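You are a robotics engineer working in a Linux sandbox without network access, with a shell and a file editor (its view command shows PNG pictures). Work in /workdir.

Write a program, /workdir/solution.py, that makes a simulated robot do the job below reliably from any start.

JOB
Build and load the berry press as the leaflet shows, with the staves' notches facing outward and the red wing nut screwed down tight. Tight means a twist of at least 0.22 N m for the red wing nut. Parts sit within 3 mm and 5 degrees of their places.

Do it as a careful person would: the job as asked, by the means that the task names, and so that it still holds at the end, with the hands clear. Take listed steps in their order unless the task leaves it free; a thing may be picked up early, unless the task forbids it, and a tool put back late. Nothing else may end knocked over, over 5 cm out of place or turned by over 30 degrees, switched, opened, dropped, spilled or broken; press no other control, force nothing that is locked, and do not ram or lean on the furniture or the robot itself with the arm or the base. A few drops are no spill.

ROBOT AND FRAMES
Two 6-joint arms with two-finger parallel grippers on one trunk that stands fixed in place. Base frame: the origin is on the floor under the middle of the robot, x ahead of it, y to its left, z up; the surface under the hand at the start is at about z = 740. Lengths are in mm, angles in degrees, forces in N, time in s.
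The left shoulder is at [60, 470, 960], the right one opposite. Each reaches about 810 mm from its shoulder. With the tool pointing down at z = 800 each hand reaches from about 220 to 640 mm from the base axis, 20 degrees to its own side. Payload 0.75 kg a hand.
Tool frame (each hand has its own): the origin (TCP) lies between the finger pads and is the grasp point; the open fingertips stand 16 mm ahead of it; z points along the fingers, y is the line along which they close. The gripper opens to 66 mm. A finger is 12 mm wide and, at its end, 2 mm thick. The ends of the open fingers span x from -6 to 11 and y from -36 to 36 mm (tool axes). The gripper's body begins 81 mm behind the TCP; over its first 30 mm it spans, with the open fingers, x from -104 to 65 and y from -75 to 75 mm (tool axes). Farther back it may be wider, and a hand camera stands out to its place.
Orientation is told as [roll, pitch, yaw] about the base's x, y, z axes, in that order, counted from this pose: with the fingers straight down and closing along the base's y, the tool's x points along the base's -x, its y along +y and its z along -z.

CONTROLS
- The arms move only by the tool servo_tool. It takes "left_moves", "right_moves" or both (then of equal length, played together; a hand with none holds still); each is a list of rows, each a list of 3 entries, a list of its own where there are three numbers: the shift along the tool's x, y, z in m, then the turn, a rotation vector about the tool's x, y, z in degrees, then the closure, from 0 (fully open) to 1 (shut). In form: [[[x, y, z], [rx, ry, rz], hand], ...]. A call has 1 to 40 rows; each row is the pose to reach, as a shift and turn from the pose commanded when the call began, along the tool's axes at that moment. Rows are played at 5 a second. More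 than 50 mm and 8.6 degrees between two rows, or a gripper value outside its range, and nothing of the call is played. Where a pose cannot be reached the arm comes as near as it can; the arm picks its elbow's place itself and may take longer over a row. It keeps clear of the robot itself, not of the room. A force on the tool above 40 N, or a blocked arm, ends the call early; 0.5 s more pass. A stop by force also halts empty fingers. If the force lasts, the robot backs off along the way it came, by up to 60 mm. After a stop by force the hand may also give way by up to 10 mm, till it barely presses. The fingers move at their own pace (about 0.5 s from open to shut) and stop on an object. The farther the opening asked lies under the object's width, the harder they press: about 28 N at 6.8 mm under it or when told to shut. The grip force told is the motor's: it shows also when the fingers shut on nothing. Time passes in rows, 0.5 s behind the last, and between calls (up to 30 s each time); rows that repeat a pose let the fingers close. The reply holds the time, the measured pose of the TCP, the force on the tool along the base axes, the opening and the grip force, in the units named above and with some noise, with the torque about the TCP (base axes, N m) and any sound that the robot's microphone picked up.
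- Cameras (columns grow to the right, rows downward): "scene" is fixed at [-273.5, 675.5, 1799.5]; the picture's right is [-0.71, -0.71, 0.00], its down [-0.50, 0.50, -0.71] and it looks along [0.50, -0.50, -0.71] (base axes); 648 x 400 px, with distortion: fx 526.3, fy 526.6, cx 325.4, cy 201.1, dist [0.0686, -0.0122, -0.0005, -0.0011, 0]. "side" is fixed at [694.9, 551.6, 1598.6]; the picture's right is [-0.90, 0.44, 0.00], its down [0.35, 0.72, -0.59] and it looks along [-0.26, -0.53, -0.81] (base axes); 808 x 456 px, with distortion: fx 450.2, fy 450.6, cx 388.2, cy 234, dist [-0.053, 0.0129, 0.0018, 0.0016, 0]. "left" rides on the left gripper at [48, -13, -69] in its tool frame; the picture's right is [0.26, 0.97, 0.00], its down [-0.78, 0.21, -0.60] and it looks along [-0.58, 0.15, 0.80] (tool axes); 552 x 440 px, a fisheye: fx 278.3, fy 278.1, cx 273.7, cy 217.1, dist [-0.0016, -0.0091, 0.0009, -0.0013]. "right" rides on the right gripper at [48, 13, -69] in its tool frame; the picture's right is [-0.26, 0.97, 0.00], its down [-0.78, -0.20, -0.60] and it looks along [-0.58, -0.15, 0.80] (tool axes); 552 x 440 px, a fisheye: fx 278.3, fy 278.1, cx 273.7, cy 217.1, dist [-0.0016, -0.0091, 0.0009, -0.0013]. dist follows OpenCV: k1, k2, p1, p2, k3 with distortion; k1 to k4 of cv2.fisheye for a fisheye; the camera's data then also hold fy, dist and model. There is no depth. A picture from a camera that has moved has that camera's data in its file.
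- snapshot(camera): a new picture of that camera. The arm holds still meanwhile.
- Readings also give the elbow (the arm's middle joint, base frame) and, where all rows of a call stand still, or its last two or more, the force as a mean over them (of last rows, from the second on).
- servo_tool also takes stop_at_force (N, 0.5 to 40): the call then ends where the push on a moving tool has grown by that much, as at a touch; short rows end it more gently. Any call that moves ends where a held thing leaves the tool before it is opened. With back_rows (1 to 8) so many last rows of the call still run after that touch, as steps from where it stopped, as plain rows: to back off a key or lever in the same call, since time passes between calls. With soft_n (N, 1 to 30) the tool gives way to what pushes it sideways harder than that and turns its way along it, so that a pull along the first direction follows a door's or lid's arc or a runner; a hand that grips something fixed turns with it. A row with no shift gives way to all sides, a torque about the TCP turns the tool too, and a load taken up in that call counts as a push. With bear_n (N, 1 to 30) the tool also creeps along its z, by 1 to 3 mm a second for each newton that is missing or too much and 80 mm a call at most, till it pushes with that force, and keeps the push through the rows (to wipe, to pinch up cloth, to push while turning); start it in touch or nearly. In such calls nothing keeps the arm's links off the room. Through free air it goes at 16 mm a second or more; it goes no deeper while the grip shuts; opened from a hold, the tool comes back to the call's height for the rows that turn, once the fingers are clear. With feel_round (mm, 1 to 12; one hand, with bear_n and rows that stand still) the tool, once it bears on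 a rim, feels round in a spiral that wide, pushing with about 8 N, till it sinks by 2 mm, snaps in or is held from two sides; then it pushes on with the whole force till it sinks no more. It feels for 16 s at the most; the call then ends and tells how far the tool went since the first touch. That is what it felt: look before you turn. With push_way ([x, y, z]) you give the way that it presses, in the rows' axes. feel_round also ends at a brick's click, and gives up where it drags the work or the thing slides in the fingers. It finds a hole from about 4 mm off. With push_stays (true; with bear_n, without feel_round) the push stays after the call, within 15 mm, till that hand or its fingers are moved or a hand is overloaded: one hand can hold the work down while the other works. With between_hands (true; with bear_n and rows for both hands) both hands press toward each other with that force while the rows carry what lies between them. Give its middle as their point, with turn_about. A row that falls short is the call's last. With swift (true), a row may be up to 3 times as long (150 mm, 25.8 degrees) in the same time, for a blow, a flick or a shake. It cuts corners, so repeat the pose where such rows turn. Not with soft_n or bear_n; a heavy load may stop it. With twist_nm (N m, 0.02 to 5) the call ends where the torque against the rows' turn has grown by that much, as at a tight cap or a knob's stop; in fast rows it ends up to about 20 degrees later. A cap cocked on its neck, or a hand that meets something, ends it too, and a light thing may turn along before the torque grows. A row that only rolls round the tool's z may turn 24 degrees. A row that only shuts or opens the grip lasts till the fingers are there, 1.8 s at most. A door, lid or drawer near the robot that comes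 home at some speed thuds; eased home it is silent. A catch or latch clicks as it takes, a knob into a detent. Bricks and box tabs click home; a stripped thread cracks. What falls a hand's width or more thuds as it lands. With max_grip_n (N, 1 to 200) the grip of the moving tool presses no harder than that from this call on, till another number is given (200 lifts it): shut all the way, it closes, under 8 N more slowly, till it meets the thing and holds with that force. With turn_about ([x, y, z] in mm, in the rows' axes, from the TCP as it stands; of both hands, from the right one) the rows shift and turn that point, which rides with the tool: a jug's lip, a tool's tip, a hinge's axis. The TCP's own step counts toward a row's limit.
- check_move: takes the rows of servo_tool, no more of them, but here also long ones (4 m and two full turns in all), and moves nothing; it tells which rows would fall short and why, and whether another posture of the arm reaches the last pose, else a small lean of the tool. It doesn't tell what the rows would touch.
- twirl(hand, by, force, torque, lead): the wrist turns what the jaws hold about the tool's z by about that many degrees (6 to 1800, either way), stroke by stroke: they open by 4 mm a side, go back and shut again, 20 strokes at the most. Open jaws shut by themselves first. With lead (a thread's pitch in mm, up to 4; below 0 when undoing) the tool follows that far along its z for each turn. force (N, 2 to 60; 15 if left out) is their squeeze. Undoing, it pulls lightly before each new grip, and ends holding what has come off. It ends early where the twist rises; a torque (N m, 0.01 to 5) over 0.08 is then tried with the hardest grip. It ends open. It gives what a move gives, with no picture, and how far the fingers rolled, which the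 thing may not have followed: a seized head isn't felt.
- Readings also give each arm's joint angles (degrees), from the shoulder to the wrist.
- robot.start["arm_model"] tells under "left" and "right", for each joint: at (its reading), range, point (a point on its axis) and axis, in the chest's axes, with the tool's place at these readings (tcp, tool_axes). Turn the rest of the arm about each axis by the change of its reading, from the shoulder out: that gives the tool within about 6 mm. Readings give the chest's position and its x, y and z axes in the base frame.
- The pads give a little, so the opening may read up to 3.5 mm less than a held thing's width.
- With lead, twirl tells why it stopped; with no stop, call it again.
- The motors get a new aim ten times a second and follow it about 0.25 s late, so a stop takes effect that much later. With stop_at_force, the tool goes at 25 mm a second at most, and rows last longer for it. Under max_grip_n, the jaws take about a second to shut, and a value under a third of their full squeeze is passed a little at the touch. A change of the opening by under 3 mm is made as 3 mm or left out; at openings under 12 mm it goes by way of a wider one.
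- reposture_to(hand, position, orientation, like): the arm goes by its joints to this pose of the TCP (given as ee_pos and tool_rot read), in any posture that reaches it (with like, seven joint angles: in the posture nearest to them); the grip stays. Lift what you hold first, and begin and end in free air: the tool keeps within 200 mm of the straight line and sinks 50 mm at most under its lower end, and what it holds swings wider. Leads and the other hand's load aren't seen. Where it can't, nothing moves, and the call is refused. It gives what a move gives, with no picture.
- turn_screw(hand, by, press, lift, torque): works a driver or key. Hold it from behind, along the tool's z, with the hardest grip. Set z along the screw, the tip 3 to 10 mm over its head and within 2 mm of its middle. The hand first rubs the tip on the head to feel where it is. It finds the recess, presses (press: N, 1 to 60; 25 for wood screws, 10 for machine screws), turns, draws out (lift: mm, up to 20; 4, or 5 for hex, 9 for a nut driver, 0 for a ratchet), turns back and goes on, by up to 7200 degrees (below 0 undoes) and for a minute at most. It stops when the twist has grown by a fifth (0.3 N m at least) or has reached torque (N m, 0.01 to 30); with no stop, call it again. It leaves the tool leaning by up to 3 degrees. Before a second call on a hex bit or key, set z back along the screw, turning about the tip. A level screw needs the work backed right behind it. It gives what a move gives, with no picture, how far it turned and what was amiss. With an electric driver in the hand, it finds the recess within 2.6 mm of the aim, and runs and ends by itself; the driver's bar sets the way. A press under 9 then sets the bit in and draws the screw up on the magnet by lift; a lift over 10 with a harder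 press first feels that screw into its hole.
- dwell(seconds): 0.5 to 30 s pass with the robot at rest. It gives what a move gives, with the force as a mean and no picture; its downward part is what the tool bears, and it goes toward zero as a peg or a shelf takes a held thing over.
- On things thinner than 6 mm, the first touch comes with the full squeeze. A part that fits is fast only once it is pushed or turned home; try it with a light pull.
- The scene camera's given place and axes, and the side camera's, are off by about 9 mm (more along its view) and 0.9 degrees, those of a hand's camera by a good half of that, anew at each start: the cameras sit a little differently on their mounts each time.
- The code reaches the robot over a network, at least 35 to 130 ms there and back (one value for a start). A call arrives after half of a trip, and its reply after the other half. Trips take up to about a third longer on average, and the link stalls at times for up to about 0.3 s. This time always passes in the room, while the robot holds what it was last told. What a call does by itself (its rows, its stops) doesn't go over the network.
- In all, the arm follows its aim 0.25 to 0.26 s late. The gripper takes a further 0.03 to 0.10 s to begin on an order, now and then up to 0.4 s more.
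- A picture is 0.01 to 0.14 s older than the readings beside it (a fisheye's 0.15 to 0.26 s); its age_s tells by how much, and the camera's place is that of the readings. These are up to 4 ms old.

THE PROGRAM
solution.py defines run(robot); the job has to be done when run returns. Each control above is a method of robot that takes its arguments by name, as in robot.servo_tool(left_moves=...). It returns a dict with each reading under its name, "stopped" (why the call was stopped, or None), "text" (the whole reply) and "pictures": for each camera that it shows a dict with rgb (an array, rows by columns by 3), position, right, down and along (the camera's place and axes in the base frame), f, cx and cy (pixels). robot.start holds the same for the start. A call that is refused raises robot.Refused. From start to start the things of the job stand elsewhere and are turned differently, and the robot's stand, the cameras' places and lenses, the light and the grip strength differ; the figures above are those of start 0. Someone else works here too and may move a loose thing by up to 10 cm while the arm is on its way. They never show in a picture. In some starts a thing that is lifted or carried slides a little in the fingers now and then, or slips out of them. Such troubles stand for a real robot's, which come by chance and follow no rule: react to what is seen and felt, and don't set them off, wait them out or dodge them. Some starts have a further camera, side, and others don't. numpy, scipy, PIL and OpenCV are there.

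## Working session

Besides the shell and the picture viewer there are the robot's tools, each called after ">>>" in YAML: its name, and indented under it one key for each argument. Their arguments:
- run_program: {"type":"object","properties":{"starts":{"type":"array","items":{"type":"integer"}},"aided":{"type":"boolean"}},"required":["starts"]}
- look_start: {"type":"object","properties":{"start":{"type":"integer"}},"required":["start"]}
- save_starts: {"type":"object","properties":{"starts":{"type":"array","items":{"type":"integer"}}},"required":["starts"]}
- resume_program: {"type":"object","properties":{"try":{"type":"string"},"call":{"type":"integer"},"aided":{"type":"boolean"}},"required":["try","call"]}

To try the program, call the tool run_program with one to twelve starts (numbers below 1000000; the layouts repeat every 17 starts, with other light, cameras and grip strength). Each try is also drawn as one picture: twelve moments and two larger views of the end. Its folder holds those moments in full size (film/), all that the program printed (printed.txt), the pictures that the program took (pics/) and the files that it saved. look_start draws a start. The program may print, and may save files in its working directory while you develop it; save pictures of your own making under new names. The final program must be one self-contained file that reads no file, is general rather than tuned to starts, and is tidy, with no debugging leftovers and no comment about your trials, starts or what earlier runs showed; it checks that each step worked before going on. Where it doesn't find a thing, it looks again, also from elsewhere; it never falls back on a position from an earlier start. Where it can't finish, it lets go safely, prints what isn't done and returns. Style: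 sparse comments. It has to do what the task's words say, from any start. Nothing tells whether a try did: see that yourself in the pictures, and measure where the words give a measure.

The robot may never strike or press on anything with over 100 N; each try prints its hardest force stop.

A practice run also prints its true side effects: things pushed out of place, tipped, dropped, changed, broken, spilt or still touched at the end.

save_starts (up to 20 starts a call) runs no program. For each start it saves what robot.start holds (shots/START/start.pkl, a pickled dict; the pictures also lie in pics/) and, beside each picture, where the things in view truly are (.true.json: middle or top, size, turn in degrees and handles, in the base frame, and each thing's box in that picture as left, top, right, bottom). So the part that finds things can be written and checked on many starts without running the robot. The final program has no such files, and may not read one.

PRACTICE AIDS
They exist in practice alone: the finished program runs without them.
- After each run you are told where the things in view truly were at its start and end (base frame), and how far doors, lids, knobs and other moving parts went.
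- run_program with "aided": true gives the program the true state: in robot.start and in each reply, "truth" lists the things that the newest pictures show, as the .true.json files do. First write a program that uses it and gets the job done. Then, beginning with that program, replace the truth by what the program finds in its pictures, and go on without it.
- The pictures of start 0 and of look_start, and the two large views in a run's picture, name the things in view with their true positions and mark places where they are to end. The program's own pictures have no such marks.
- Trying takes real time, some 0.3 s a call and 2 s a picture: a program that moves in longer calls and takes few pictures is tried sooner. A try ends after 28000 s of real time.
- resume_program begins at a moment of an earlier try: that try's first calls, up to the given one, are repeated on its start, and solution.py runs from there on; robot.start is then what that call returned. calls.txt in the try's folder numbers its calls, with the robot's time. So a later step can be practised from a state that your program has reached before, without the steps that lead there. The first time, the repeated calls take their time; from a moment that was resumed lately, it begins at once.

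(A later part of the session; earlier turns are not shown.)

```bash
cd /workdir; sed -n 860,1330p solution.py
```

```text
        scatter = 9 * np.linalg.inv(view.knowledge) + np.diag([2, 2, 2, 0.4, 0.4, 0.4]) ** 2
        seen.append((view, inv(T) @ view.tool, np.linalg.cholesky(np.linalg.inv(scatter)).T))

    def unpack(x):
        return pose(x[0], x[1], TABLE, x[2]), dict(zip(SHOULDER, x[3:].reshape(2, 6)))

    def misses(x):
        base, offsets = unpack(x)
        return np.concatenate([weight @ change(forward(view.side, view.q + offsets[view.side]), base @ tool)
                               for view, tool, weight in seen] + [x[3:] / 2])
    T = sightings[0][2]
    return unpack(least_squares(misses, np.r_[T[:2, 3], yaw_of(T), np.zeros(12)], loss='soft_l1', f_scale=2).x)


# ---------------------------------------------------------------- fallen parts

class Witness:
    """A view, with each pixel's odds for a lost part's colour and its distance to the things that are known."""

    def __init__(self, view, colour, known):
        self.view, self.eye = view, view.camera[:3, 3]
        mask, clear = (cv2.pyrDown(image) for image in (view.mask(colour), view.clear()))
        pixels = 2 * np.dstack(np.meshgrid(*map(np.arange, mask.shape[::-1])))
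        strips = view.on_level(pixels, TABLE)[:, 0] // 12  # along the table's grain
        labels = np.clip(strips, 0, 79).astype(int).reshape(mask.shape)
        self.depth = np.full(mask.shape, 2000, np.float32)
        for i, P in enumerate(known, 80):
            uv, layer = view.project(P), np.full_like(self.depth, 2000)
            shown = view.lens.inside(uv, 1)
            cells = tuple(np.round(uv[shown, ::-1] / 2).astype(int).T)
            np.minimum.at(layer, cells, np.linalg.norm(P[shown] - self.eye, axis=1))
            layer = cv2.erode(layer, np.ones((3, 3)))
            labels[layer < self.depth] = i
            self.depth = np.minimum(self.depth, layer)
        usual = np.bincount(labels.ravel(), (mask * clear).ravel()) / (np.bincount(labels.ravel(), clear.ravel()) + 1)
        usual = cv2.dilate(np.minimum(usual, 0.85)[labels], np.ones((3, 3)))
        self.odds = np.pad(((2 * mask - usual - 0.85) * (0.85 - usual) * clear)[1:-1, 1:-1], 1).astype(np.float32)

    def tells(self, X):
        uv = self.view.project(X) / 2
        return sample(self.odds, uv) * (np.linalg.norm(X - self.eye, axis=-1) < sample(self.depth, uv) + 6)


def leads(witnesses, places, radius):
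    """Places round which the views show unexplained colour, the likeliest first; `places` is a grid in x, y and z."""
    odds = np.array([witness.tells(places) for witness in witnesses])
    votes = np.maximum(np.maximum(odds, 0.5 * odds).sum(0).max(2), 0)
    votes = cv2.GaussianBlur(votes, (0, 0), radius / 18)
    while votes.max() > 0.04:
        p = places[np.unravel_index(votes.argmax(), votes.shape)][0]
        votes[np.linalg.norm(places[:, :, 0, :2] - p[:2], axis=2) < 60] = 0
        yield p


class Search:
    """A random search for the poses at which a part best fills the patches of its colour. Poses are of its middle."""

    def __init__(self, kind, witnesses, relief):
        self.witnesses, self.relief, self.random = witnesses, relief, np.random.default_rng(0)
        skin = kind.shape.skin(1.5) - kind.middle
        self.P = skin[::len(skin) // 200]
        near = skin[cKDTree(skin).query(self.P, 12)[1]]
        self.normals = np.linalg.svd(near - near.mean(1, keepdims=True))[2][:, 2]

    def score(self, poses):
        turns = poses[:, :3, :3].transpose(0, 2, 1).astype(np.float32)
        X, normals = np.float32(self.P @ turns + poses[:, None, :3, 3]), np.float32(self.normals @ turns)
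        gain = size = 0
        for witness in self.witnesses:
            ray = np.float32(witness.eye) - X
            area = np.abs((normals * ray).sum(2)) / np.linalg.norm(ray, axis=2) ** 3
            gain, size = gain + (area * witness.tells(X)).sum(1), size + area.sum(1)
        ground = np.maximum(self.relief.levels[2][self.relief.cells(X.reshape(-1, 3))], TABLE).reshape(len(X), -1)
        astray = np.maximum(TABLE - 2 - X[..., 2].min(1), 0) + np.maximum((X[..., 2] - ground).min(1) - 4, 0)
        return gain - 0.015 * size * astray, gain / size

    def climb(self, poses, counts, steps):
        for count, step in zip(counts, steps):
            poses = poses[np.argsort(-self.score(poses)[0])[:count]] if count < len(poses) else poses
            D = self.random.normal(size=(len(poses), 10, 6)) * step * (np.arange(10) > 0)[:, None]
            tried = np.repeat(poses, 10, 0)
            turns = Rotation.from_rotvec(2.5 * D[..., 3:].reshape(-1, 3), degrees=True).as_matrix()
            tried[:, :3, :3] = turns @ tried[:, :3, :3]
            tried[:, :3, 3] += D[..., :3].reshape(-1, 3)
            poses = tried[10 * np.arange(len(poses)) + self.score(tried)[0].reshape(-1, 10).argmax(1)]
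        return poses[np.argsort(-self.score(poses)[0])]

    def best(self, places):
        """The best pose that has its middle near one of the places."""
        weight = np.maximum(sum(witness.tells(places) for witness in self.witnesses), 0) ** 2 + 1e-9
        poses = np.tile(np.eye(4), (2000, 1, 1))
        poses[:, :3, :3] = Rotation.from_quat(self.random.normal(size=(2000, 4))).as_matrix()
        poses[:, :3, 3] = self.random.choice(places, 2000, p=weight / weight.sum(dtype=float))
        return self.climb(poses, np.geomspace(160, 6, 12).astype(int), np.geomspace(7, 2, 12))[0]

    def variants(self, T):
        """The best poses among those that differ from one by quarter turns."""
        poses = np.array([T @ turn(way) for way in Rotation.create_group('O').as_rotvec(degrees=True)])
        kept = []
        for T in self.climb(poses, [24] * 8 + [16] * 10, np.geomspace(5, 0.8, 18)):
            kept += [T] * all(gap(T, other)[1] > 30 for other in kept)
        return kept[:9]


# ---------------------------------------------------------------- arms

OPEN = 66.0
SAG = np.array([0, 1.05, 0.55, 0, 0, 0])
FRICTION = np.array([0.12, 0.75, 0.4, 0.15, 0.15, 0.15])
MOUNTS = {'left': motion(np.array([47.7, -12.55, -69.1, -31.169, -23.951, 72.437])),
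          'right': motion(np.array([47.4, 12.55, -69.85, -25.687, -33.353, 100.797]))}
LIMITS = np.array([[-174, -103, 3, -174, 1, -174], [174, 69, 177, 174, 124, 174]])
FAST, CARRY, SLOW, CREEP = (46, 8.2), (28, 7), (12, 4), (4, 2)


class Slipped(Exception):
    """A move was cut short, or a part left the fingers."""


class Arm:
    """One arm. Poses are true ones: the joints' offsets, sag and friction are allowed for here."""

    def __init__(self, robot, side):
        self.robot, self.side = robot, side
        self.mount, self.white = MOUNTS[side], np.zeros(3)
        self.offset = self.bias = self.way = np.zeros(6)
        self.sag, self.closure, self.command, self.synced = SAG, 0.0, None, False
        self.held = self.grasp = self.grip = self.girth = None
        self.note(robot.start)
        self.command = self.q

    def note(self, reply):
        T = np.eye(4)
        T[:3, :3] = Rotation.from_euler('xyz', reply[self.side + '_tool_rot'], degrees=True).as_matrix()
        T[:3, 3] = reply[self.side + '_ee_pos']
        self.reply, self.q = reply, joints(self.side, T @ DOWN)
        self.width, self.force = reply[self.side + '_gripper_width'], np.array(reply[self.side + '_force'])

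    @property
    def tool(self):
        return forward(self.side, self.q + self.offset)

    @property
    def askew(self):
        return gap(inv(self.grasp.T), self.grip)[1] > 12

    def sync(self):
        """Makes the commanded pose a known one."""
        T = forward(self.side, self.q - SAG) @ DOWN
        angles = Rotation.from_matrix(T[:3, :3]).as_euler('xyz', degrees=True)
        try:
            self.note(self.robot.reposture_to(hand=self.side, position=T[:3, 3].tolist(), orientation=angles.tolist()))
        except self.robot.Refused:
            return
        self.command, self.synced = joints(self.side, T @ DOWN), True

    def play(self, rows, command, **options):
        self.note(self.robot.servo_tool(**{self.side + '_moves': rows}, **options))
        self.command = command
        if self.reply['stopped']:
            why, self.command, self.synced = self.reply['stopped'], self.q - SAG / 2, False
            self.sag, self.way = SAG, np.zeros(6)
            raise Slipped(why)
        if 'out of reach' in self.reply['text']:
            short = gap(forward(self.side, command + SAG), forward(self.side, self.q))[0]
            self.command, self.sag, self.way = self.q - SAG / 2, SAG, np.zeros(6)
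            self.sync()
            if short > 14:
                raise Slipped('out of reach')

    def send(self, commands, **options):
        """Plays joint commands as rows, in as few calls as may be."""
        while commands:
            poses = [forward(self.side, q) for q in [self.command] + commands[:40]]
            n = (np.cumsum([gap(a, b)[1] for a, b in zip(poses, poses[1:])]) < 176).sum()
            steps = [offset(inv(poses[0]) @ T) for T in poses[1:n + 1]]
            rows = [[(d[:3] / 1000).tolist(), d[3:].tolist(), self.closure] for d in steps]
            self.play(rows, commands[n - 1], **options)
            commands = commands[n:]

    def roll(self, angle, pace, **options):
        calls = int(abs(angle) / min(39 * pace, 190)) + 1
        share = angle / calls
        angles = np.linspace(0, share, int(abs(share) / pace) + 2)[1:]
        rows = [[[0, 0, 0], [0, 0, float(a)], self.closure] for a in angles]
        for _ in range(calls):
            self.play(rows, self.command + [0, 0, 0, 0, 0, share], **options)

    def rows(self, path, pace):
        """Commands, a row apart, along a path of true joint angles; friction is led by its width."""
        q, line = self.q, [self.command]
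        for goal in np.asarray(path) - self.offset:
            self.way = np.where(np.abs(goal - q) > 0.04, np.sign(goal - q), self.way)
            q = np.where(np.abs(goal - q) > 0.04, goal, q)
            end = np.clip(q - self.sag + FRICTION * self.way, *LIMITS)
            line.extend(np.linspace(line[-1], end, int(np.abs(end - line[-1]).max() / 3) + 2)[1:])
        poses = [forward(self.side, q) for q in line]
        length = np.cumsum([0] + [max(np.divide(gap(a, b), pace)) + 1e-6 for a, b in zip(poses, poses[1:])])
        marks = np.linspace(0, length[-1], int(length[-1]) + 2)[1:]
        return list(np.transpose([np.interp(marks, length, column) for column in np.transpose(line)]))

    def follow(self, path, pace=SLOW, rest=2, **options):
        rows = self.rows(path, pace)
        self.send(rows + rows[-1:] * rest, **options)
        sag = np.clip(self.q - self.command + FRICTION * self.way, SAG - 0.6, SAG + 0.6)
        self.sag = self.sag + (sag - self.sag) * [0.5, 1, 1, 0.3, 0.3, 0.3]

    def line(self, goal, start=None):
        """Joint angles along a straight move of the tool."""
        start = self.tool if start is None else start
        d, pivot = change(start, goal), pose(*start[:3, 3])
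        steps = np.linspace(0, 1, int(norm(d[:3]) / 12) + 2)[1:]
        return [joints(self.side, pivot @ motion(d * s) @ inv(pivot) @ start) for s in steps]

    def move(self, goal, pace=SLOW, **options):
        self.follow(self.line(goal), pace, **options)

    def miss(self, goal, point):
        return np.r_[apply(goal, point) - apply(self.tool, point), change(self.tool, goal)[3:]]

    def settle(self, goal, point=np.zeros(3), within=0.5):
        """Brings a point that rides with the tool to its place."""
        for _ in range(3):
            d = self.miss(goal, point)
            if norm(d[:2]) < 3.5 and abs(d[2]) < 2 and norm(d[3:5]) < 1.2:
                break
            self.move(goal)
        self.steer(goal, point, within)

    def steer(self, goal, point, within):
        """Takes out what the point is off sideways, by the wrist, which has the least friction."""
        for _ in range(4):
            d = self.miss(goal, point)
            if norm(d[:2]) < within and abs(d[5]) < 0.8:
                break
            J = jacobian(self.side, self.q + self.offset)
            J[:3] += np.cross(np.radians(J[3:].T), self.tool[:3, :3] @ point).T
            weight = np.array([3, 3, 0.2, 0.3, 0.3, 1])
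            dq = np.linalg.lstsq(J[:, 3:] * weight[:, None], d * weight, rcond=None)[0]
            self.way = self.way * [0, 0, 0, 1, 1, 1]
            self.follow([self.q + self.offset + np.r_[0, 0, 0, np.clip(dq, -2, 2)]], rest=1)

    def ease(self):
        """Takes the strain off the joints, where the hand is."""
        self.sag, self.way = SAG, np.zeros(6)
        self.send(self.rows([self.q + self.offset], SLOW))

    def open(self, width=OPEN):
        self.held, self.closure = None, 1 - min(width, OPEN) / OPEN
        for _ in range(3):
            try:
                return self.send([self.command] * 3, max_grip_n=200)
            except Slipped:
                self.sync()

    def close(self, force):
        self.closure = 1.0
        self.send([self.command] * 3, max_grip_n=force)

    def picture(self):
        return self.robot.snapshot(camera=self.side)['pictures'][self.side]

    def view(self, pic=None, q=None, width=None):
        q = self.q if q is None else q
        view = View(pic or self.picture(), forward(self.side, q + self.offset), self.mount, self.white,
                    fingers(width or self.width, held=True, seen=0))
        view.side, view.q = self.side, q
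        return view

    def adopt(self, view):
        """Takes the tool pose that a fit has found."""
        self.offset = joints(self.side, view.tool) - view.q

    def tune_camera(self, shots):
        """The table's colour, and the camera's place as the open fingers show it."""
        grid = np.mgrid[60:500:6, 20:200:6].reshape(2, -1).T
        samples = []
        for pic, q in shots:
            view = self.view(pic, q)
            P = view.on_level(grid, TABLE)
            u, v = grid[view.lens.inside(grid) & (P[:, 0] > 300) & (P[:, 0] < 620) & (np.abs(P[:, 1]) < 560)].T
            samples.append(np.log(pic['rgb'][v, u] + 10.0))
        self.white = np.median(np.vstack(samples), 0)
        mean = dict(shots[0][0], rgb=np.mean([pic['rgb'] for pic, _ in shots], 0))
        fits = []
        for depth in (0, -6, 6):
            view, pair = View(mean, np.eye(4), MOUNTS[self.side] @ pose(z=depth), self.white), fingers(self.width)
            fit(view, pair, (4, 4, 4, 0.35, 0.35, 0.35), reach=36)
            fits.append((min(finger.score for finger in pair), view.camera))
        self.mount = max(fits, key=first)[1]


# ---------------------------------------------------------------- planning

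class Grasp:
    """The tool's pose on a part, with the fingertip pads at a point of it. The open fingers come in at `entry`."""

    def __init__(self, point, yaw, tilt, width, slack=12.0, cost=0.0,
                 pad=(4, 0, 8), aside=(0, 0, 0), roll=0, skew=0 * EX):
        self.pads = pose(*pad) @ DOWN @ turn(EY * -tilt)
        self.T = pose(*point, yaw) @ turn(EX * roll) @ inv(self.pads)
        self.entry = pose(*aside) @ self.T @ pose(*pad) @ turn(skew) @ inv(pose(*pad))
        self.width, self.opening, self.cost = width, min(width + slack, OPEN), cost

    def fouls(self, kind):
        """Whether the part would meet the hand anywhere but at the pads."""
        x, y, z = apply(inv(self.T), kind.shape.skin(4)).T
        return ((z < -55) | ((z < 18) & (abs(x - 2) < 13 - 0.3 * z) & (abs(y) > self.width / 2 + 2))).any()


def pinches(kind, across, width, sites, depths, skews=()):
    """Grasps from all round a closing axis, the tips that far past some sites; closing turns a part out of a skew."""
    yaw, roll = {'x': (90, 0), 'y': (0, 0), 'z': (0, 90)}[across]
    grasps = []
    for site, depth, flip, tilt in product(sites, depths, (0, 180), range(0, 360, 15)):
        cost = norm(site - kind.middle) / 30 + (max(depths) - depth) / 6
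        ways = [Grasp(site, yaw, tilt, width, 9 + min(norm(skew) / 2, 9), cost + norm(skew) / 8,
                      pad=(4, 0, 16 - depth), roll=roll + flip, skew=skew) for skew in (0 * EX, *skews)]
        grasps += ways * (not ways[0].fouls(kind))
    return grasps


TILTS = (0, 12, -12, 24, -24, 35, -35, 40, -40, 45, -45)
GRASPS = {
    STAVE: [Grasp((0, -2.7, 87.5), yaw, tilt, 8.6, 5.5, aside=(0, -1, 0)) for yaw in (0, 180) for tilt in TILTS]
    + [Grasp((0, y, z), yaw, tilt, 29, 7, 1.0) for y, z in ((-2, 88), (0, 83)) for yaw in (90, 270) for tilt in TILTS],
    BAG: [Grasp((x, -0.5 - x * x / 400, z), yaw, tilt, 36.5 - x * x / 200, 8, (x / 14) ** 2 + (z - 44) / 10)
          for x in (0, 19, -19, 24, -24) for z in (44, 50) for yaw in (0, 180) for tilt in TILTS],
    HOOP: [Grasp(polar(a, r, 11.5), a + yaw, tilt, width, 8, cost) for yaw in (90, 270) for tilt in TILTS[:5]
           for a, r, width, cost in [(0, 79.2, 24.5, 0)] + [(a, 70, 6, 1) for a in (36, 72, 108, 144)]]
    + [Grasp((84, 0, 11), yaw, tilt, 21, 10, 6) for yaw in (0, 180) for tilt in TILTS],
    BOARD: [Grasp((0, 1.5, 31), yaw, tilt, 15, 9) for yaw in range(0, 360, 30) for tilt in TILTS],
    BLOCK: [Grasp((0, 0, 26), 0, tilt, 56) for tilt in TILTS]
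    + [Grasp((0, y, 26), 90, tilt, 24, 9, abs(y) / 20) for y in (0, 14, -14) for tilt in TILTS],
    PLATE: [Grasp((0, 0, 16), 0, tilt, 31.6, 16) for tilt in TILTS],
    NUT: [Grasp((0, 0, 15), 0, tilt, 33.2, 16) for tilt in TILTS]
    + [Grasp((0, 0, 16), yaw, tilt, 33.2, 16, 1.0) for yaw in (30, -30) for tilt in TILTS[:7]],
}
SKEWS = (20 * EX, -20 * EX, 20 * EZ, -20 * EZ)
STAVE_SITES, BLOCK_SITES = [(0, 0, z) for z in (14, 32, 50, 68)], [(0, 0, 18), (0, 15, 18)]
RIGHTING = {
    BAG: pinches(BAG, 'z', 62, [(x, -abs(x) / 6, 31) for x in (0, 22, -22)], [-5, 4])
    + pinches(BAG, 'y', 37, [(0, 0, 31)], [-8, 4], SKEWS),
    STAVE: pinches(STAVE, 'x', 29, STAVE_SITES, [0, 3], SKEWS) + pinches(STAVE, 'y', 14, STAVE_SITES, [-4, 3], SKEWS),
    HOOP: [],
    BOARD: pinches(BOARD, 'z', 13.7, [polar(a, 45, 6.9) - 26.5 * EY for a in range(15, 166, 25)], [8], SKEWS[:2])
    + pinches(BOARD, 'y', 45.5, [(0, 3.8, 6.9)], [4]),
    BLOCK: pinches(BLOCK, 'x', 23, BLOCK_SITES, [-3, 3], SKEWS) + pinches(BLOCK, 'z', 35, BLOCK_SITES, [-3, 3], SKEWS)
    + pinches(BLOCK, 'y', 56, BLOCK_SITES[:1], [-3, 3]),
    PLATE: pinches(PLATE, 'z', 5.5, [(0, 30, 2.7)], [6], (40 * EX, -40 * EX)),
    NUT: pinches(NUT, 'y', 33.2, [(0, 0, 12)], [8], SKEWS) + pinches(NUT, 'z', 24.8, [(0, 10, 12.4)], [8], SKEWS)
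    + pinches(NUT, 'y', 10.6, [(30, 0, 16)], [6], SKEWS) + pinches(NUT, 'z', 19, [(27, 0, 15)], [3]),
}
TIPPING = {  # turns from which a part falls onto its foot
    BOARD: [a * EX for a in (30, 45, 55)],
    PLATE: [a * EX for a in (45, 55)],
    NUT: [a * EX for a in (36, -36, 42, -42)] + [a * EY for a in (40, -40, 60, -60, 76, -76)],
}
LYING = {  # turns at which it stays lying
    STAVE: [90 * EX, -90 * EX, 90 * EY, -90 * EY],
    BOARD: [90 * EX, 127 * EX],
    BLOCK: [90 * EX, -90 * EX, 90 * EY, -90 * EY],
    PLATE: [180 * EX],
    NUT: [90 * EX, -90 * EX, 180 * EX],
}
BACK = 45.0

# A part is taken at `start` and set down at `goal`; at `relay`, a pose and a grasp, the other hand takes it over.
Move = namedtuple('Move', 'thing arm grasp start goal seat relay', defaults=[None, None])


class Thing:
    def __init__(self, kind, T):
        self.kind, self.T, self.seat = kind, T, None
        self.amiss = self.jammed = self.shaken = False
        self.failures, self.drags = Counter(), 0

    @property
    def tumbled(self):
        return not self.seat and lean_of(self.T) > 2

    def points(self):
        return apply(self.T, self.kind.shape.skin(1.5))

    def distrust(self, side, grasp):
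        """What earlier failures of this grasp and of ones like it add to its cost."""
        return sum(2 * n / (1 + sum(gap(other.entry, grasp.entry)) / 25)
                   for (hand, other), n in self.failures.items() if hand == side)


class Relief:
    """The heights of all that stands on the table, widened by several margins."""

    CELL, CORNER, SIZE = 1.5, np.array([60.0, -900.0]), (600, 1200)
    MARGINS = (1.5, 3, 4.5, 7.5, 12, 18)

    def __init__(self, points):
        heights = np.full(self.SIZE, TABLE - 20, np.float32)
        np.maximum.at(heights, self.cells(points), points[:, 2])
        discs = [cv2.getStructuringElement(cv2.MORPH_ELLIPSE, (int(2 * m / self.CELL) + 1,) * 2) for m in self.MARGINS]
        self.levels = [cv2.dilate(heights, disc) + m / 2 for m, disc in zip(self.MARGINS, discs)]

    def cells(self, P):
        return tuple(np.clip((P[:, :2] - self.CORNER) / self.CELL, 0, np.subtract(self.SIZE, 1)).astype(int).T)

    def drop(self, P):
        """How far the points can sink before they meet something."""
        return (P[:, 2] - np.maximum(self.levels[0][self.cells(P)], TABLE)).min()

    def crowd(self, P):
        """The share of the points that are in or near something."""
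        return np.mean([P[:, 2] <= level[self.cells(P)] for level in self.levels])

    def room(self, P):
        """The widest margin that all the points keep."""
        cells, room = self.cells(P), 0.0
        for margin, level in zip(self.MARGINS, self.levels):
            if (P[:, 2] <= level[cells]).any():
                break
            room = margin
        return room


def forearm(side, q):
    """Points along the underside of the forearm."""
    T = pose(*SHOULDER[side], q[0]) @ turn(EY * q[1]) @ pose(*UPPER) @ turn(EY * q[2])
    return apply(T, [(20, y, z) for y in (-20, 0, 20) for z in range(100, 320, 20)]) - 15 * EZ


def reachable(side, T, reach=REACH):
    w = wrist(side, T)
    if norm(w) > reach or norm(w[:2]) < 170 or w[0] < 70:
        return False
    q = joints(side, T)
    return abs(q[3]) < 80 and 15 < q[4] < 120 and abs(q[5]) < 166


def leeway(side, T):
    """How far the hand keeps from the platform that the arms stand on."""
    return (apply(T, hand_cloud(side, OPEN)[::4])[:, ::2] - PLATFORM).max(1).min()


def lean_to_reach(side, T, point):
    """The pose, tipped toward the shoulder about a point of the tool as far as the arm's length needs."""
    pivot, axis = pose(*apply(T, point)), unit(np.cross(wrist(side, T), EZ))
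    for angle in np.arange(0, 40, 0.5):
        leaned = pivot @ turn(axis * angle) @ inv(pivot) @ T
        if norm(wrist(side, leaned)) <= REACH:
            break
    return leaned


def slant(side, T, opening):
    """What the hand's lean at a pose costs; inf if it lies too flat or meets the table."""
    lean = lean_of(T @ DOWN)
    if lean > 65:
        return np.inf
    heights = hand_cloud(side, opening) @ T[2, :3] + T[2, 3] - TABLE
    return (lean / 30) ** 2 if heights.min() > 2 and heights[:len(HANDS[side].skin(7))].min() > 12 else np.inf


def rate(side, T, opening, relief, rise):
    """What it costs to come to a pose from behind with open fingers and to rise from there; inf if it can't be."""
    leaning, stretch = slant(side, T, opening), norm(wrist(side, shifted(T, rise * EZ)))
    if leaning == np.inf or stretch > REACH:
        return np.inf
    if not reachable(side, T) or not reachable(side, T @ pose(z=-BACK), REACH + BACK):
        return np.inf
    P, q = apply(T, hand_cloud(side, opening)), joints(side, T)
    room = relief.room(P)
    for back in (15, 30, BACK) if room and lean_of(T @ DOWN) > 1 else ():
```

```bash
cd /workdir; sed -n 1330,1740p solution.py
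```

```text
    for back in (15, 30, BACK) if room and lean_of(T @ DOWN) > 1 else ():
        room = min(room, relief.room(P - back * T[:3, 2]))
    if not room:
        return np.inf
    overhead, free = relief.room(forearm(side, q)), min(leeway(side, T), leeway(side, T @ pose(z=-BACK)))
    if overhead < 7.5 or free < 0:
        return np.inf
    strain = max(0, stretch - 562) / 14 + (q[5] / 200) ** 2 + max(0, 30 - q[4]) / 10
    return 9 / room + leaning + strain + max(0, 20 - free) / 4 + (18 - overhead) / 2


def station(side, kind, T, grasp, relief, rise, period=None):
    """The best way to hold a part at a pose, among those that its symmetry allows: cost and the part's pose."""
    poses = [T @ pose(yaw=a) for a in range(0, 360, period or kind.period)]
    return min(((rate(side, P @ grasp.T, grasp.opening, relief, rise), P) for P in poses), key=first)


def skewed(side, kind, T, grasp, relief, rise):
    """The best way to take a loose block askew, so that the closing fingers turn it square."""
    poses = [(abs(a) / 8, T @ pose(yaw=a + b)) for a in (15, -15, 28, -28) for b in (0, 180)]
    return min(((extra + rate(side, P @ grasp.T, OPEN, relief, rise), P) for extra, P in poses), key=first)


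def route(side, start, goal, cloud, point, relief, lowest):
    """Joint angles from one tool pose up, over all that is in the way and down to another."""
    def raised(T, level):
        for _ in range(3):
            T = lean_to_reach(side, shifted(T, EZ * max(0, level - apply(T, cloud)[:, 2].min())), point)
        return T

    def column(T, level):
        low = apply(T, cloud)[:, 2].min()
        return [T] + [raised(T, z) for z in np.arange(level, low, -12)[::-1]]

    def free(T):
        return leeway(side, T) > 10 and relief.room(np.vstack([apply(T, cloud), forearm(side, joints(side, T))])) >= 12

    def drawn_in(T):
        w = wrist(side, T) * [1, 1, 0]
        return shifted(T, unit(w) * min(0, 340 - norm(w)))

    for stops in ([start, goal], [start, drawn_in(start), drawn_in(goal), goal]):
        Q = [joints(side, T) for T in stops]
        Q = np.vstack([np.linspace(a, b, int(np.abs((b - a) * [3, 3, 3, 1, 1, 0.5]).max() / 6) + 2)
                       for a, b in zip(Q, Q[1:])])
        line = [forward(side, q) for q in Q]
        levels = np.array([next((z for z in range(lowest, 1010, 22) if free(raised(T, z))), 1010) for T in line])
        if levels.max() < 1010:
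            break
    levels = maximum_filter1d(levels, 7)
    levels = np.minimum(np.maximum.accumulate(levels), np.maximum.accumulate(levels[::-1])[::-1])
    over = [raised(T, z) for T, z in zip(line, levels)]
    return [joints(side, T) for T in column(start, levels[0]) + over + column(goal, levels[-1])[::-1]]


# ---------------------------------------------------------------- the bench

class Seat:
    """A place on the press: its pose on the base and the depth to which it holds a part.

    The part comes from `aside` to the `mouth` and goes down by `stages`; into a `narrow` one it creeps.
    It slides home by itself from the height `fall`, and is in when it seems no higher than `proud`.
    Where the seat doesn't guide it, `play` is how far off it may end.
    """

    def __init__(self, kind, at, depth, stages, aside=(0, 0), mouth=(0, 0),
                 narrow=False, fall=0.0, proud=4.0, play=None):
        self.kind, self.at, self.depth, self.stages = kind, at, depth, stages
        self.aside, self.mouth, self.narrow = pose(*aside), pose(*mouth), narrow
        self.fall, self.proud, self.play = fall, proud, play

    def error(self, T):
        """How far a part at this pose on the base is from its place, along and about the seat's axes."""
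        T = inv(self.at) @ T
        spin = wrap(yaw_of(T), self.kind.period) * (self.kind not in (PLATE, NUT))
        return np.r_[apply(T, self.kind.middle) - self.kind.middle, lean_of(T), spin]

    def rejects(self, T):
        d = self.error(T)
        turned, astray = abs(d[4]) > 3.3 and self.kind is not STAVE, self.play and norm(d[:2]) > self.play
        return bool(d[2] > self.proud or d[3] > 12 or turned or astray)


LOAD, THREAD = FLOOR + 62, 195.0
SEATS = {
    BAG: [Seat(BAG, pose(yaw=a) @ pose(y=29.9, z=FLOOR), 17.5, [7.5], (0, 12), play=1.8) for a in (0, 180)],
    STAVE: [Seat(STAVE, pose(yaw=a) @ pose(y=62.7, z=FLOOR), 17.5, [7.5], (0, 8), proud=8) for a in range(0, 360, 36)],
    HOOP: [Seat(HOOP, pose(z=FLOOR + 77), 18.5, [], fall=11, play=1.9)],
    BOARD: [Seat(BOARD, pose(yaw=a) @ pose(y=27.5, z=LOAD), 33, [29, 24, 18], (0, 12), (0, -1.6), narrow=True, play=2.0)
            for a in (0, 180)],
    BLOCK: [Seat(BLOCK, pose(yaw=a) @ pose(x=24, z=LOAD + 13.7), 27, [17, 6], (10, 0), (2, 0), play=1.7)
            for a in (0, 180)],
    PLATE: [Seat(PLATE, pose(z=LOAD + 49.7), SPINDLE_TOP - LOAD - 49.7, [49, 43, 30], narrow=True)],
    NUT: [Seat(NUT, pose(z=THREAD), SPINDLE_TOP - THREAD, [11], narrow=True, fall=3)],
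}
SWEEPS = (  # outlooks: angle inward and distance from the shoulder, and the hand's tilt
    [(-5, 250, -5), (25, 250, -5), (55, 270, -5), (55, 470, 8), (25, 470, 8), (-5, 470, 8)],
    [(-20, 380, 0), (10, 360, 0), (40, 360, 0), (70, 400, 0), (40, 520, 15), (10, 520, 15),
     (10, 210, -15), (40, 210, -15)],
)
ARM_DOUBT, TUMBLED = (4, 4, 3, 0.6, 0.6, 0.6), (6, 6, 6, 3, 3, 8)
PLAY = {BAG: (2, 1, 2.5, 1.5, 0.5, 5), HOOP: (2.5, 0.7, 2.5, 4, 5, 2.5)}


class Unfinished(Exception):
    pass


class Bench:
    """What is known of the table, and the ways to look at it and to move over it."""

    def __init__(self, robot):
        self.arms = {side: Arm(robot, side) for side in SHOULDER}
        self.base = self.front = self.busy = None
        self.things, self.missing, self.fixtures, self.walls = [], [], [], np.zeros((0, 3))

    def of(self, kind):
        return [thing for thing in self.things if thing.kind is kind]

    def holder(self):
        return next((arm for arm in self.arms.values() if arm.held), None)

    def at_press(self, thing):
        return norm((apply(thing.T, thing.kind.middle) - self.base[:3, 3])[:2]) < 140

    def relief(self, *without):
        press = apply(self.base, np.vstack([BASE.skin(1.5), SPINDLE.skin(1.5), SPOUT.skin(1.5)]))
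        loose = [thing.points() for thing in self.things + self.fixtures if thing not in without]
        return Relief(np.vstack([press, self.walls + 330 * EZ] + loose))

    @staticmethod
    def outlook(side, angle, radius, tilt, z=1030):
        angle *= -np.sign(SHOULDER[side][1])
        return pose(*(SHOULDER[side] + polar(angle, radius))[:2], z, angle) @ turn(EY * -tilt) @ DOWN

    def cloud(self, arm):
        """Points of the hand and its load in the tool's frame, and the lowest of them."""
        if arm.held:
            shape = arm.held.kind.shape
            return np.vstack([hand_cloud(arm.side, round(arm.width)), apply(arm.grip, shape.skin(4))]), arm.grip[:3, 3]
        return hand_cloud(arm.side, round(arm.width)), np.array([4.0, 0, 16])

    def travel(self, arm, goal):
        if self.busy not in (None, arm):
            self.park(self.busy)
        self.busy = arm
        if not arm.synced:
            arm.sync()
        path = route(arm.side, arm.tool, goal, *self.cloud(arm), self.relief(arm.held), 780 if arm.held else 825)
        arm.sag = SAG
        arm.follow(path + np.linspace(0, arm.offset - arm.bias, len(path)), CARRY if arm.held else FAST)
        arm.offset = arm.bias

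    def park(self, arm):
        self.busy = None
        goal = self.outlook(arm.side, -10, 260, 0, 1060)
        if self.base is None:
            arm.follow([joints(arm.side, goal)], FAST, 0)
        else:
            self.travel(arm, goal)
        self.busy = None

    def sweep(self, arm, goals):
        shots = []
        for goal in goals:
            if self.base is None:
                arm.follow([joints(arm.side, goal)], FAST)
            else:
                self.travel(arm, goal)
            shots.append((arm.picture(), arm.q))
        self.park(arm)
        return shots

    def closeups(self, side):
        """Tool poses from which an arm sees the base from as near as it can."""
        for aslant in (-25, 25):
            yaw = heading(self.base[:3, 3] - SHOULDER[side]) + aslant
            reach = (self.base[:3, 3] - polar(yaw, 110) - SHOULDER[side]) * [1, 1, 0]
            p = SHOULDER[side] + unit(reach) * min(norm(reach), 590)
            yield lean_to_reach(side, pose(*p[:2], 985, yaw) @ DOWN, np.zeros(3))

    def tune_arms(self, shots):
        base, offsets = calibrate([arm.view(*shot) for arm in shots for shot in shots[arm]])
        if base is not None:
            self.base = base
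            for arm in shots:
                arm.offset = arm.bias = offsets[arm.side]

    def survey(self):
        """Looks the table over, tunes cameras and arms on the base, and notes where the parts are."""
        for arm in self.arms.values():
            arm.sync()
            self.park(arm)
        shots = {arm: [] for arm in self.arms.values()}
        for places in SWEEPS:
            for arm in shots:
                shots[arm] += self.sweep(arm, [self.outlook(arm.side, *place) for place in places])
                arm.tune_camera(shots[arm])
            self.tune_arms(shots)
            if self.base is None:
                continue
            for arm in shots:
                shots[arm] += self.sweep(arm, self.closeups(arm.side))
            self.tune_arms(shots)
            views = [arm.view(*shot) for arm in shots for shot in shots[arm]]
            self.front, self.walls, self.things, self.fixtures = table_front(views), walls(views), [], []
            if min([self.gather(views, kind) for kind in (HOOP, STAVE, BAG, NUT, PLATE, BLOCK, BOARD)]) > 0.3:
                break
        if self.base is None:
            raise Unfinished('the press base was not found')
        for kind, seats in SEATS.items():
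            while len(self.of(kind)) < len(seats):
                self.find(Thing(kind, self.base))

    def overlooks(self, p):
        """Arms and tool poses from which a point of the table and its surroundings can be seen."""
        side = nearer(p)
        reach, inward = (p - SHOULDER[side])[:2], -np.sign(SHOULDER[side][1])
        for aslant, short in ((0, 70), (14, 130), (-14, 130), (0, 0)):
            radius = np.clip(norm(reach) - short, 210, 470)
            tilt = np.clip((norm(reach) - short - radius) / 6, -15, 20)
            T = self.outlook(side, np.clip(inward * heading(reach) + aslant, -30, 70), radius, tilt)
            yield self.arms[side], T @ pose(yaw=2.2 * inward * aslant)

    def lose(self, thing):
        """Gives up a part's place. A stave is looked for later, when those in the rack no longer hide it."""
        self.things.remove(thing)
        hidden = any(norm((thing.T - t.T)[:2, 3]) < 130 for t in self.of(STAVE) if not t.seat and not t.tumbled)
        if thing.kind is STAVE and hidden and not self.at_press(thing):
            self.missing.append(thing)
        else:
            self.find(thing)

    def witness(self, arm, goal, colour):
        self.travel(arm, goal)
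        if arm.width < OPEN - 4:
            arm.open()
        press = apply(self.base, np.vstack([BASE.skin(1.5), SPINDLE.skin(1.5)]))
        known = [t.points() for t in self.things + self.fixtures if t.kind is not HEAP]
        return Witness(arm.view(), colour, [press] + known)

    def places(self, p, reach):
        """A grid of points round a place, at several heights over what stands there."""
        x, y = np.clip(p[0] + span(reach, 6), self.front - 30, 690), np.clip(p[1] + span(reach, 6), -700, 700)
        P, relief = np.stack(np.meshgrid(np.unique(x), np.unique(y), 0.0), -1), self.relief()
        ground = np.maximum(relief.levels[0][relief.cells(P.reshape(-1, 3))], TABLE).reshape(*P.shape[:3], 1)
        return P + (ground + np.array([[6], [18], [35], [60]])) * EZ

    def find(self, thing):
        """Looks for a part: first near the place where it was, then all over the table."""
        kind, p, witnesses, tried = thing.kind, thing.T[:3, 3], [], []
        near = list(self.overlooks(p))
        tours = [(near[:1], 0), (near[1:3], 170), (near[3:], 250)]
        tours += [([(arm, self.outlook(side, *place)) for place in sweep], 1200)
                  for sweep in SWEEPS for side, arm in self.arms.items()]
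        shaken, thing.shaken, thing.seat, thing.amiss = thing.shaken, True, None, False
        for tour, reach in tours:
            with self.avoiding(p):
                witnesses += [self.witness(arm, goal, kind.shape.colour) for arm, goal in tour]
            for witness in witnesses[-len(tour):]:
                witness.view.own += [Body(t.kind.parts, t.T, seen=0) for t in self.of(kind)]
            bodies = [body for witness in witnesses[-len(tour):] for body in spot(witness.view, kind)]
            bodies = sorted((b for b in bodies if b.merit > 0.2 and self.vacant(b)), key=lambda b: -b.merit)
            if bodies and bodies[0].merit > 0.3 and not shaken:
                thing.T = bodies[0].T
                return self.things.append(thing)
            if not reach:
                continue
            hints = [b.T[:3, 3] for b in bodies[:1]] + list(leads(witnesses, self.places(p, reach), kind.radius))
            for hint in islice((h for h in hints if all(norm((h - old)[:2]) > 40 for old in tried)), 3):
                tried.append(hint)
                if self.study(thing, hint, [b.T for b in bodies]):
                    return self.things.append(thing)
        raise Unfinished('the ' + kind.name + ' was not found again')

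    @contextmanager
    def avoiding(self, p):
        """Keeps the hands off a place where something may stand."""
        self.fixtures.append(Thing(HEAP, pose(p[0], p[1], TABLE)))
        try:
            yield
        finally:
            self.fixtures.pop()

    def vantages(self, p):
        """An arm and tool poses from which it sees a point from near by and from several sides."""
        side, relief, goals = nearer(p), self.relief(), []
        points = [np.array([-60, 0, height]) for height in (110, 150, 190)]
        for aslant in (-90, -45, 0, 45, 90):
            frame = pose(*p, heading(p - SHOULDER[side]) + aslant)
            ways = [lean_to_reach(side, frame @ pose(*point) @ DOWN, point) for point in points]
            goals += [T for T in ways if rate(side, T, OPEN, relief, 0) < np.inf
                      and relief.room(apply(T, hand_cloud(side, OPEN))) > 7][:1]
        return self.arms[side], goals

    def study(self, thing, p, hunches):
        """Looks at a place from several sides for a part in any attitude; False if it isn't there."""
        kind = thing.kind
        places, middle = self.places(p, max(42, kind.radius)).reshape(-1, 3), pose(*kind.middle)
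        with self.avoiding(p):
            arm, goals = self.vantages(np.r_[p[:2], np.median(places[:, 2]) - 5])
            witnesses = [self.witness(arm, goal, ON_TABLE.get(kind.shape.colour, kind.shape.colour)) for goal in goals]
        if not witnesses:
            return False
        search, fits = Search(kind, witnesses, self.relief()), []
        hunches = [T @ middle for T in hunches if norm((T[:3, 3] - p)[:2]) < 50]
        for T in search.variants(search.best(places)) + hunches[:2]:
            probe, scores = Thing(kind, T @ inv(middle)), []
            for witness in witnesses:
                body = self.look(arm, {probe: TUMBLED}, False, 12, copy(witness.view))[1][probe]
                scores.append((body.score, body.count))
                probe.T = body.T if body.score > 0.4 and body.count > 25 else probe.T
            scores, counts = np.transpose(scores)
            colour = search.score((probe.T @ middle)[None])[1][0]
            fits.append((np.average(scores, weights=counts), colour, counts.sum(), probe.T))
        edges, colour, count, T = max(fits, key=lambda f: f[0] + 0.5 * f[1] + 0.04 * f[3][2, 2])
        if edges < 0.4 or colour < max(0.025, 0.52 - edges) or count < 80 or apply(T, kind.middle)[0] > 700:
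            return False
        thing.T = kind.settled(T)
        return True

    def check_base(self, arm):
        view, bodies = self.look(arm, press=True, reach=20)
        if view.score > 0.5:
            arm.adopt(view)
        return view.score > 0.5

    def place_base(self, arm):
        """Measures where the base has been shifted to, and takes along what is seated on it; False if it isn't seen."""
        pic, steady, fits = arm.picture(), (1, 1, 3, 0.5, 0.5, 0.3), []
        found = sight_base(arm.view(pic), steady, yaw_of(self.base))
        load = [(t.kind.shape, inv(self.base) @ t.T) for t in self.things if t.seat]
        for spin in span(18, 9):
            start = (found[1] if found else self.base) @ pose(yaw=spin)
            view, body = arm.view(pic), Body(PRESS + load, start, (8, 8, 0, 0, 0, 3))
            fit(view, [body], steady, 24)
            fits.append((view, body))
        view, body = max(fits, key=lambda f: f[1].score)
        if body.score < (0.42 if load else 0.63):
            return False
        for thing in self.things:
            thing.T = body.T @ inv(self.base) @ thing.T if thing.seat else thing.T
        self.base = body.T
        arm.adopt(view)
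        return True

    def find_base(self):
        for arm, goal in self.overlooks(self.base[:3, 3]):
            self.travel(arm, goal)
            if self.place_base(arm):
                return
        raise Unfinished('the press base was not found again')

    def vacant(self, body):
        """Whether a body that was seen can be a further part, going by the ones that are known."""
        kind, eye = body.kind, body.view.camera[:3, 3]
        p = apply(body.T, kind.middle)
        if any(np.linalg.norm((t.points() - p)[:, :2], axis=1).min() < 8 for t in self.things):
            return False
        known = [(t.kind.shape, t.T, 1) for t in self.things]
        explained = covered(eye, eye + 3 * (apply(body.T @ kind.parts[0][1], kind.shape.skin(6)) - eye), known).mean()
        return explained < 0.5 and norm((p - self.base[:3, 3])[:2]) > 80 and p[0] > self.front - 50

    def gather(self, views, kind):
        """Adds the missing parts of a kind that the views show; returns the least merit among them."""
        merits = [1.0]
        for group, fixture, shifts in ((STAVE_ROWS, RACK, span(88, 44)), (BAG_PAIR, TRAY, [0])):
            best = group.shape is kind.shape and not self.of(kind) and spot_group(views, group, shifts)
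            if best and best.merit > 0.2:
                facing = best.T @ pose(yaw=180 * (best.T[0, 1] > 0))
                self.things += [Thing(kind, facing @ at) for _, at in group.parts]
                self.fixtures.append(Thing(fixture, best.T))
                merits.append(best.merit)
        if len(self.of(kind)) < len(SEATS[kind]):
            for body in sorted((body for view in views for body in spot(view, kind)), key=lambda b: -b.merit):
                if len(self.of(kind)) < len(SEATS[kind]) and body.merit > 0.2 and self.vacant(body):
                    self.things.append(Thing(kind, body.T))
                    merits.append(body.merit)
        return min(merits) * (len(self.of(kind)) == len(SEATS[kind]))

    @staticmethod
    def feel_grip(arm, view):
        """Measures how the part sits in the fingers: much as before, unless the picture speaks against that."""
        play = np.array(PLAY.get(arm.held.kind, (2.5, 0.7, 2.5, 1.5, 5, 2.5)))
        droop, twist = (span(2 * s, 2) if s > 3 else [0] for s in play[3::2])
        pitch = span(12, 1.5) if play[4] > 3 else [0]
        kept, slid = (Body(arm.held.kind.parts, arm.grip, share * play, held=True, pivot=arm.grasp.pads)
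                      for share in (0.25, 1))
        swing(view, slid, [span(6, 2), [0], span(6, 2), droop, pitch, twist])
        fit(view, [slid], reach=6)
        fit(view, [kept], reach=3)
        best = slid if slid.score > max(kept.score + 0.03, 0.32) else kept
        arm.grip = best.T

    def look(self, arm, doubts=None, press=False, reach=14, view=None):
        """Fits the press and the doubted things to a picture, and the held part to a new one; gives view and bodies."""
        fresh, view, doubts = not view, view or arm.view(), doubts or {}
        shades = ON_PRESS if press or arm.held else ON_TABLE
        view.masks.update({colour: view.mask(shade) for colour, shade in shades.items()})
        if arm.held and fresh:
            self.feel_grip(arm, view)
        bodies = {'press': Body(PRESS, self.base, seen=press)}
        for thing in dict.fromkeys([*self.things, *doubts]):
            if thing is arm.held:
                bodies[thing] = Body(thing.kind.parts, arm.grip, held=True)
            elif norm(thing.T[:3, 3] - view.camera[:3, 3]) < 330 or thing in doubts:
                middle = pose(*apply(thing.T, thing.kind.middle), yaw_of(thing.T))
                sigma = doubts.get(thing, 0)
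                bodies[thing] = Body(thing.kind.parts, thing.T, sigma, pivot=middle, seen=thing in doubts)
        fit(view, list(bodies.values()), ARM_DOUBT, reach)
        return view, bodies
```

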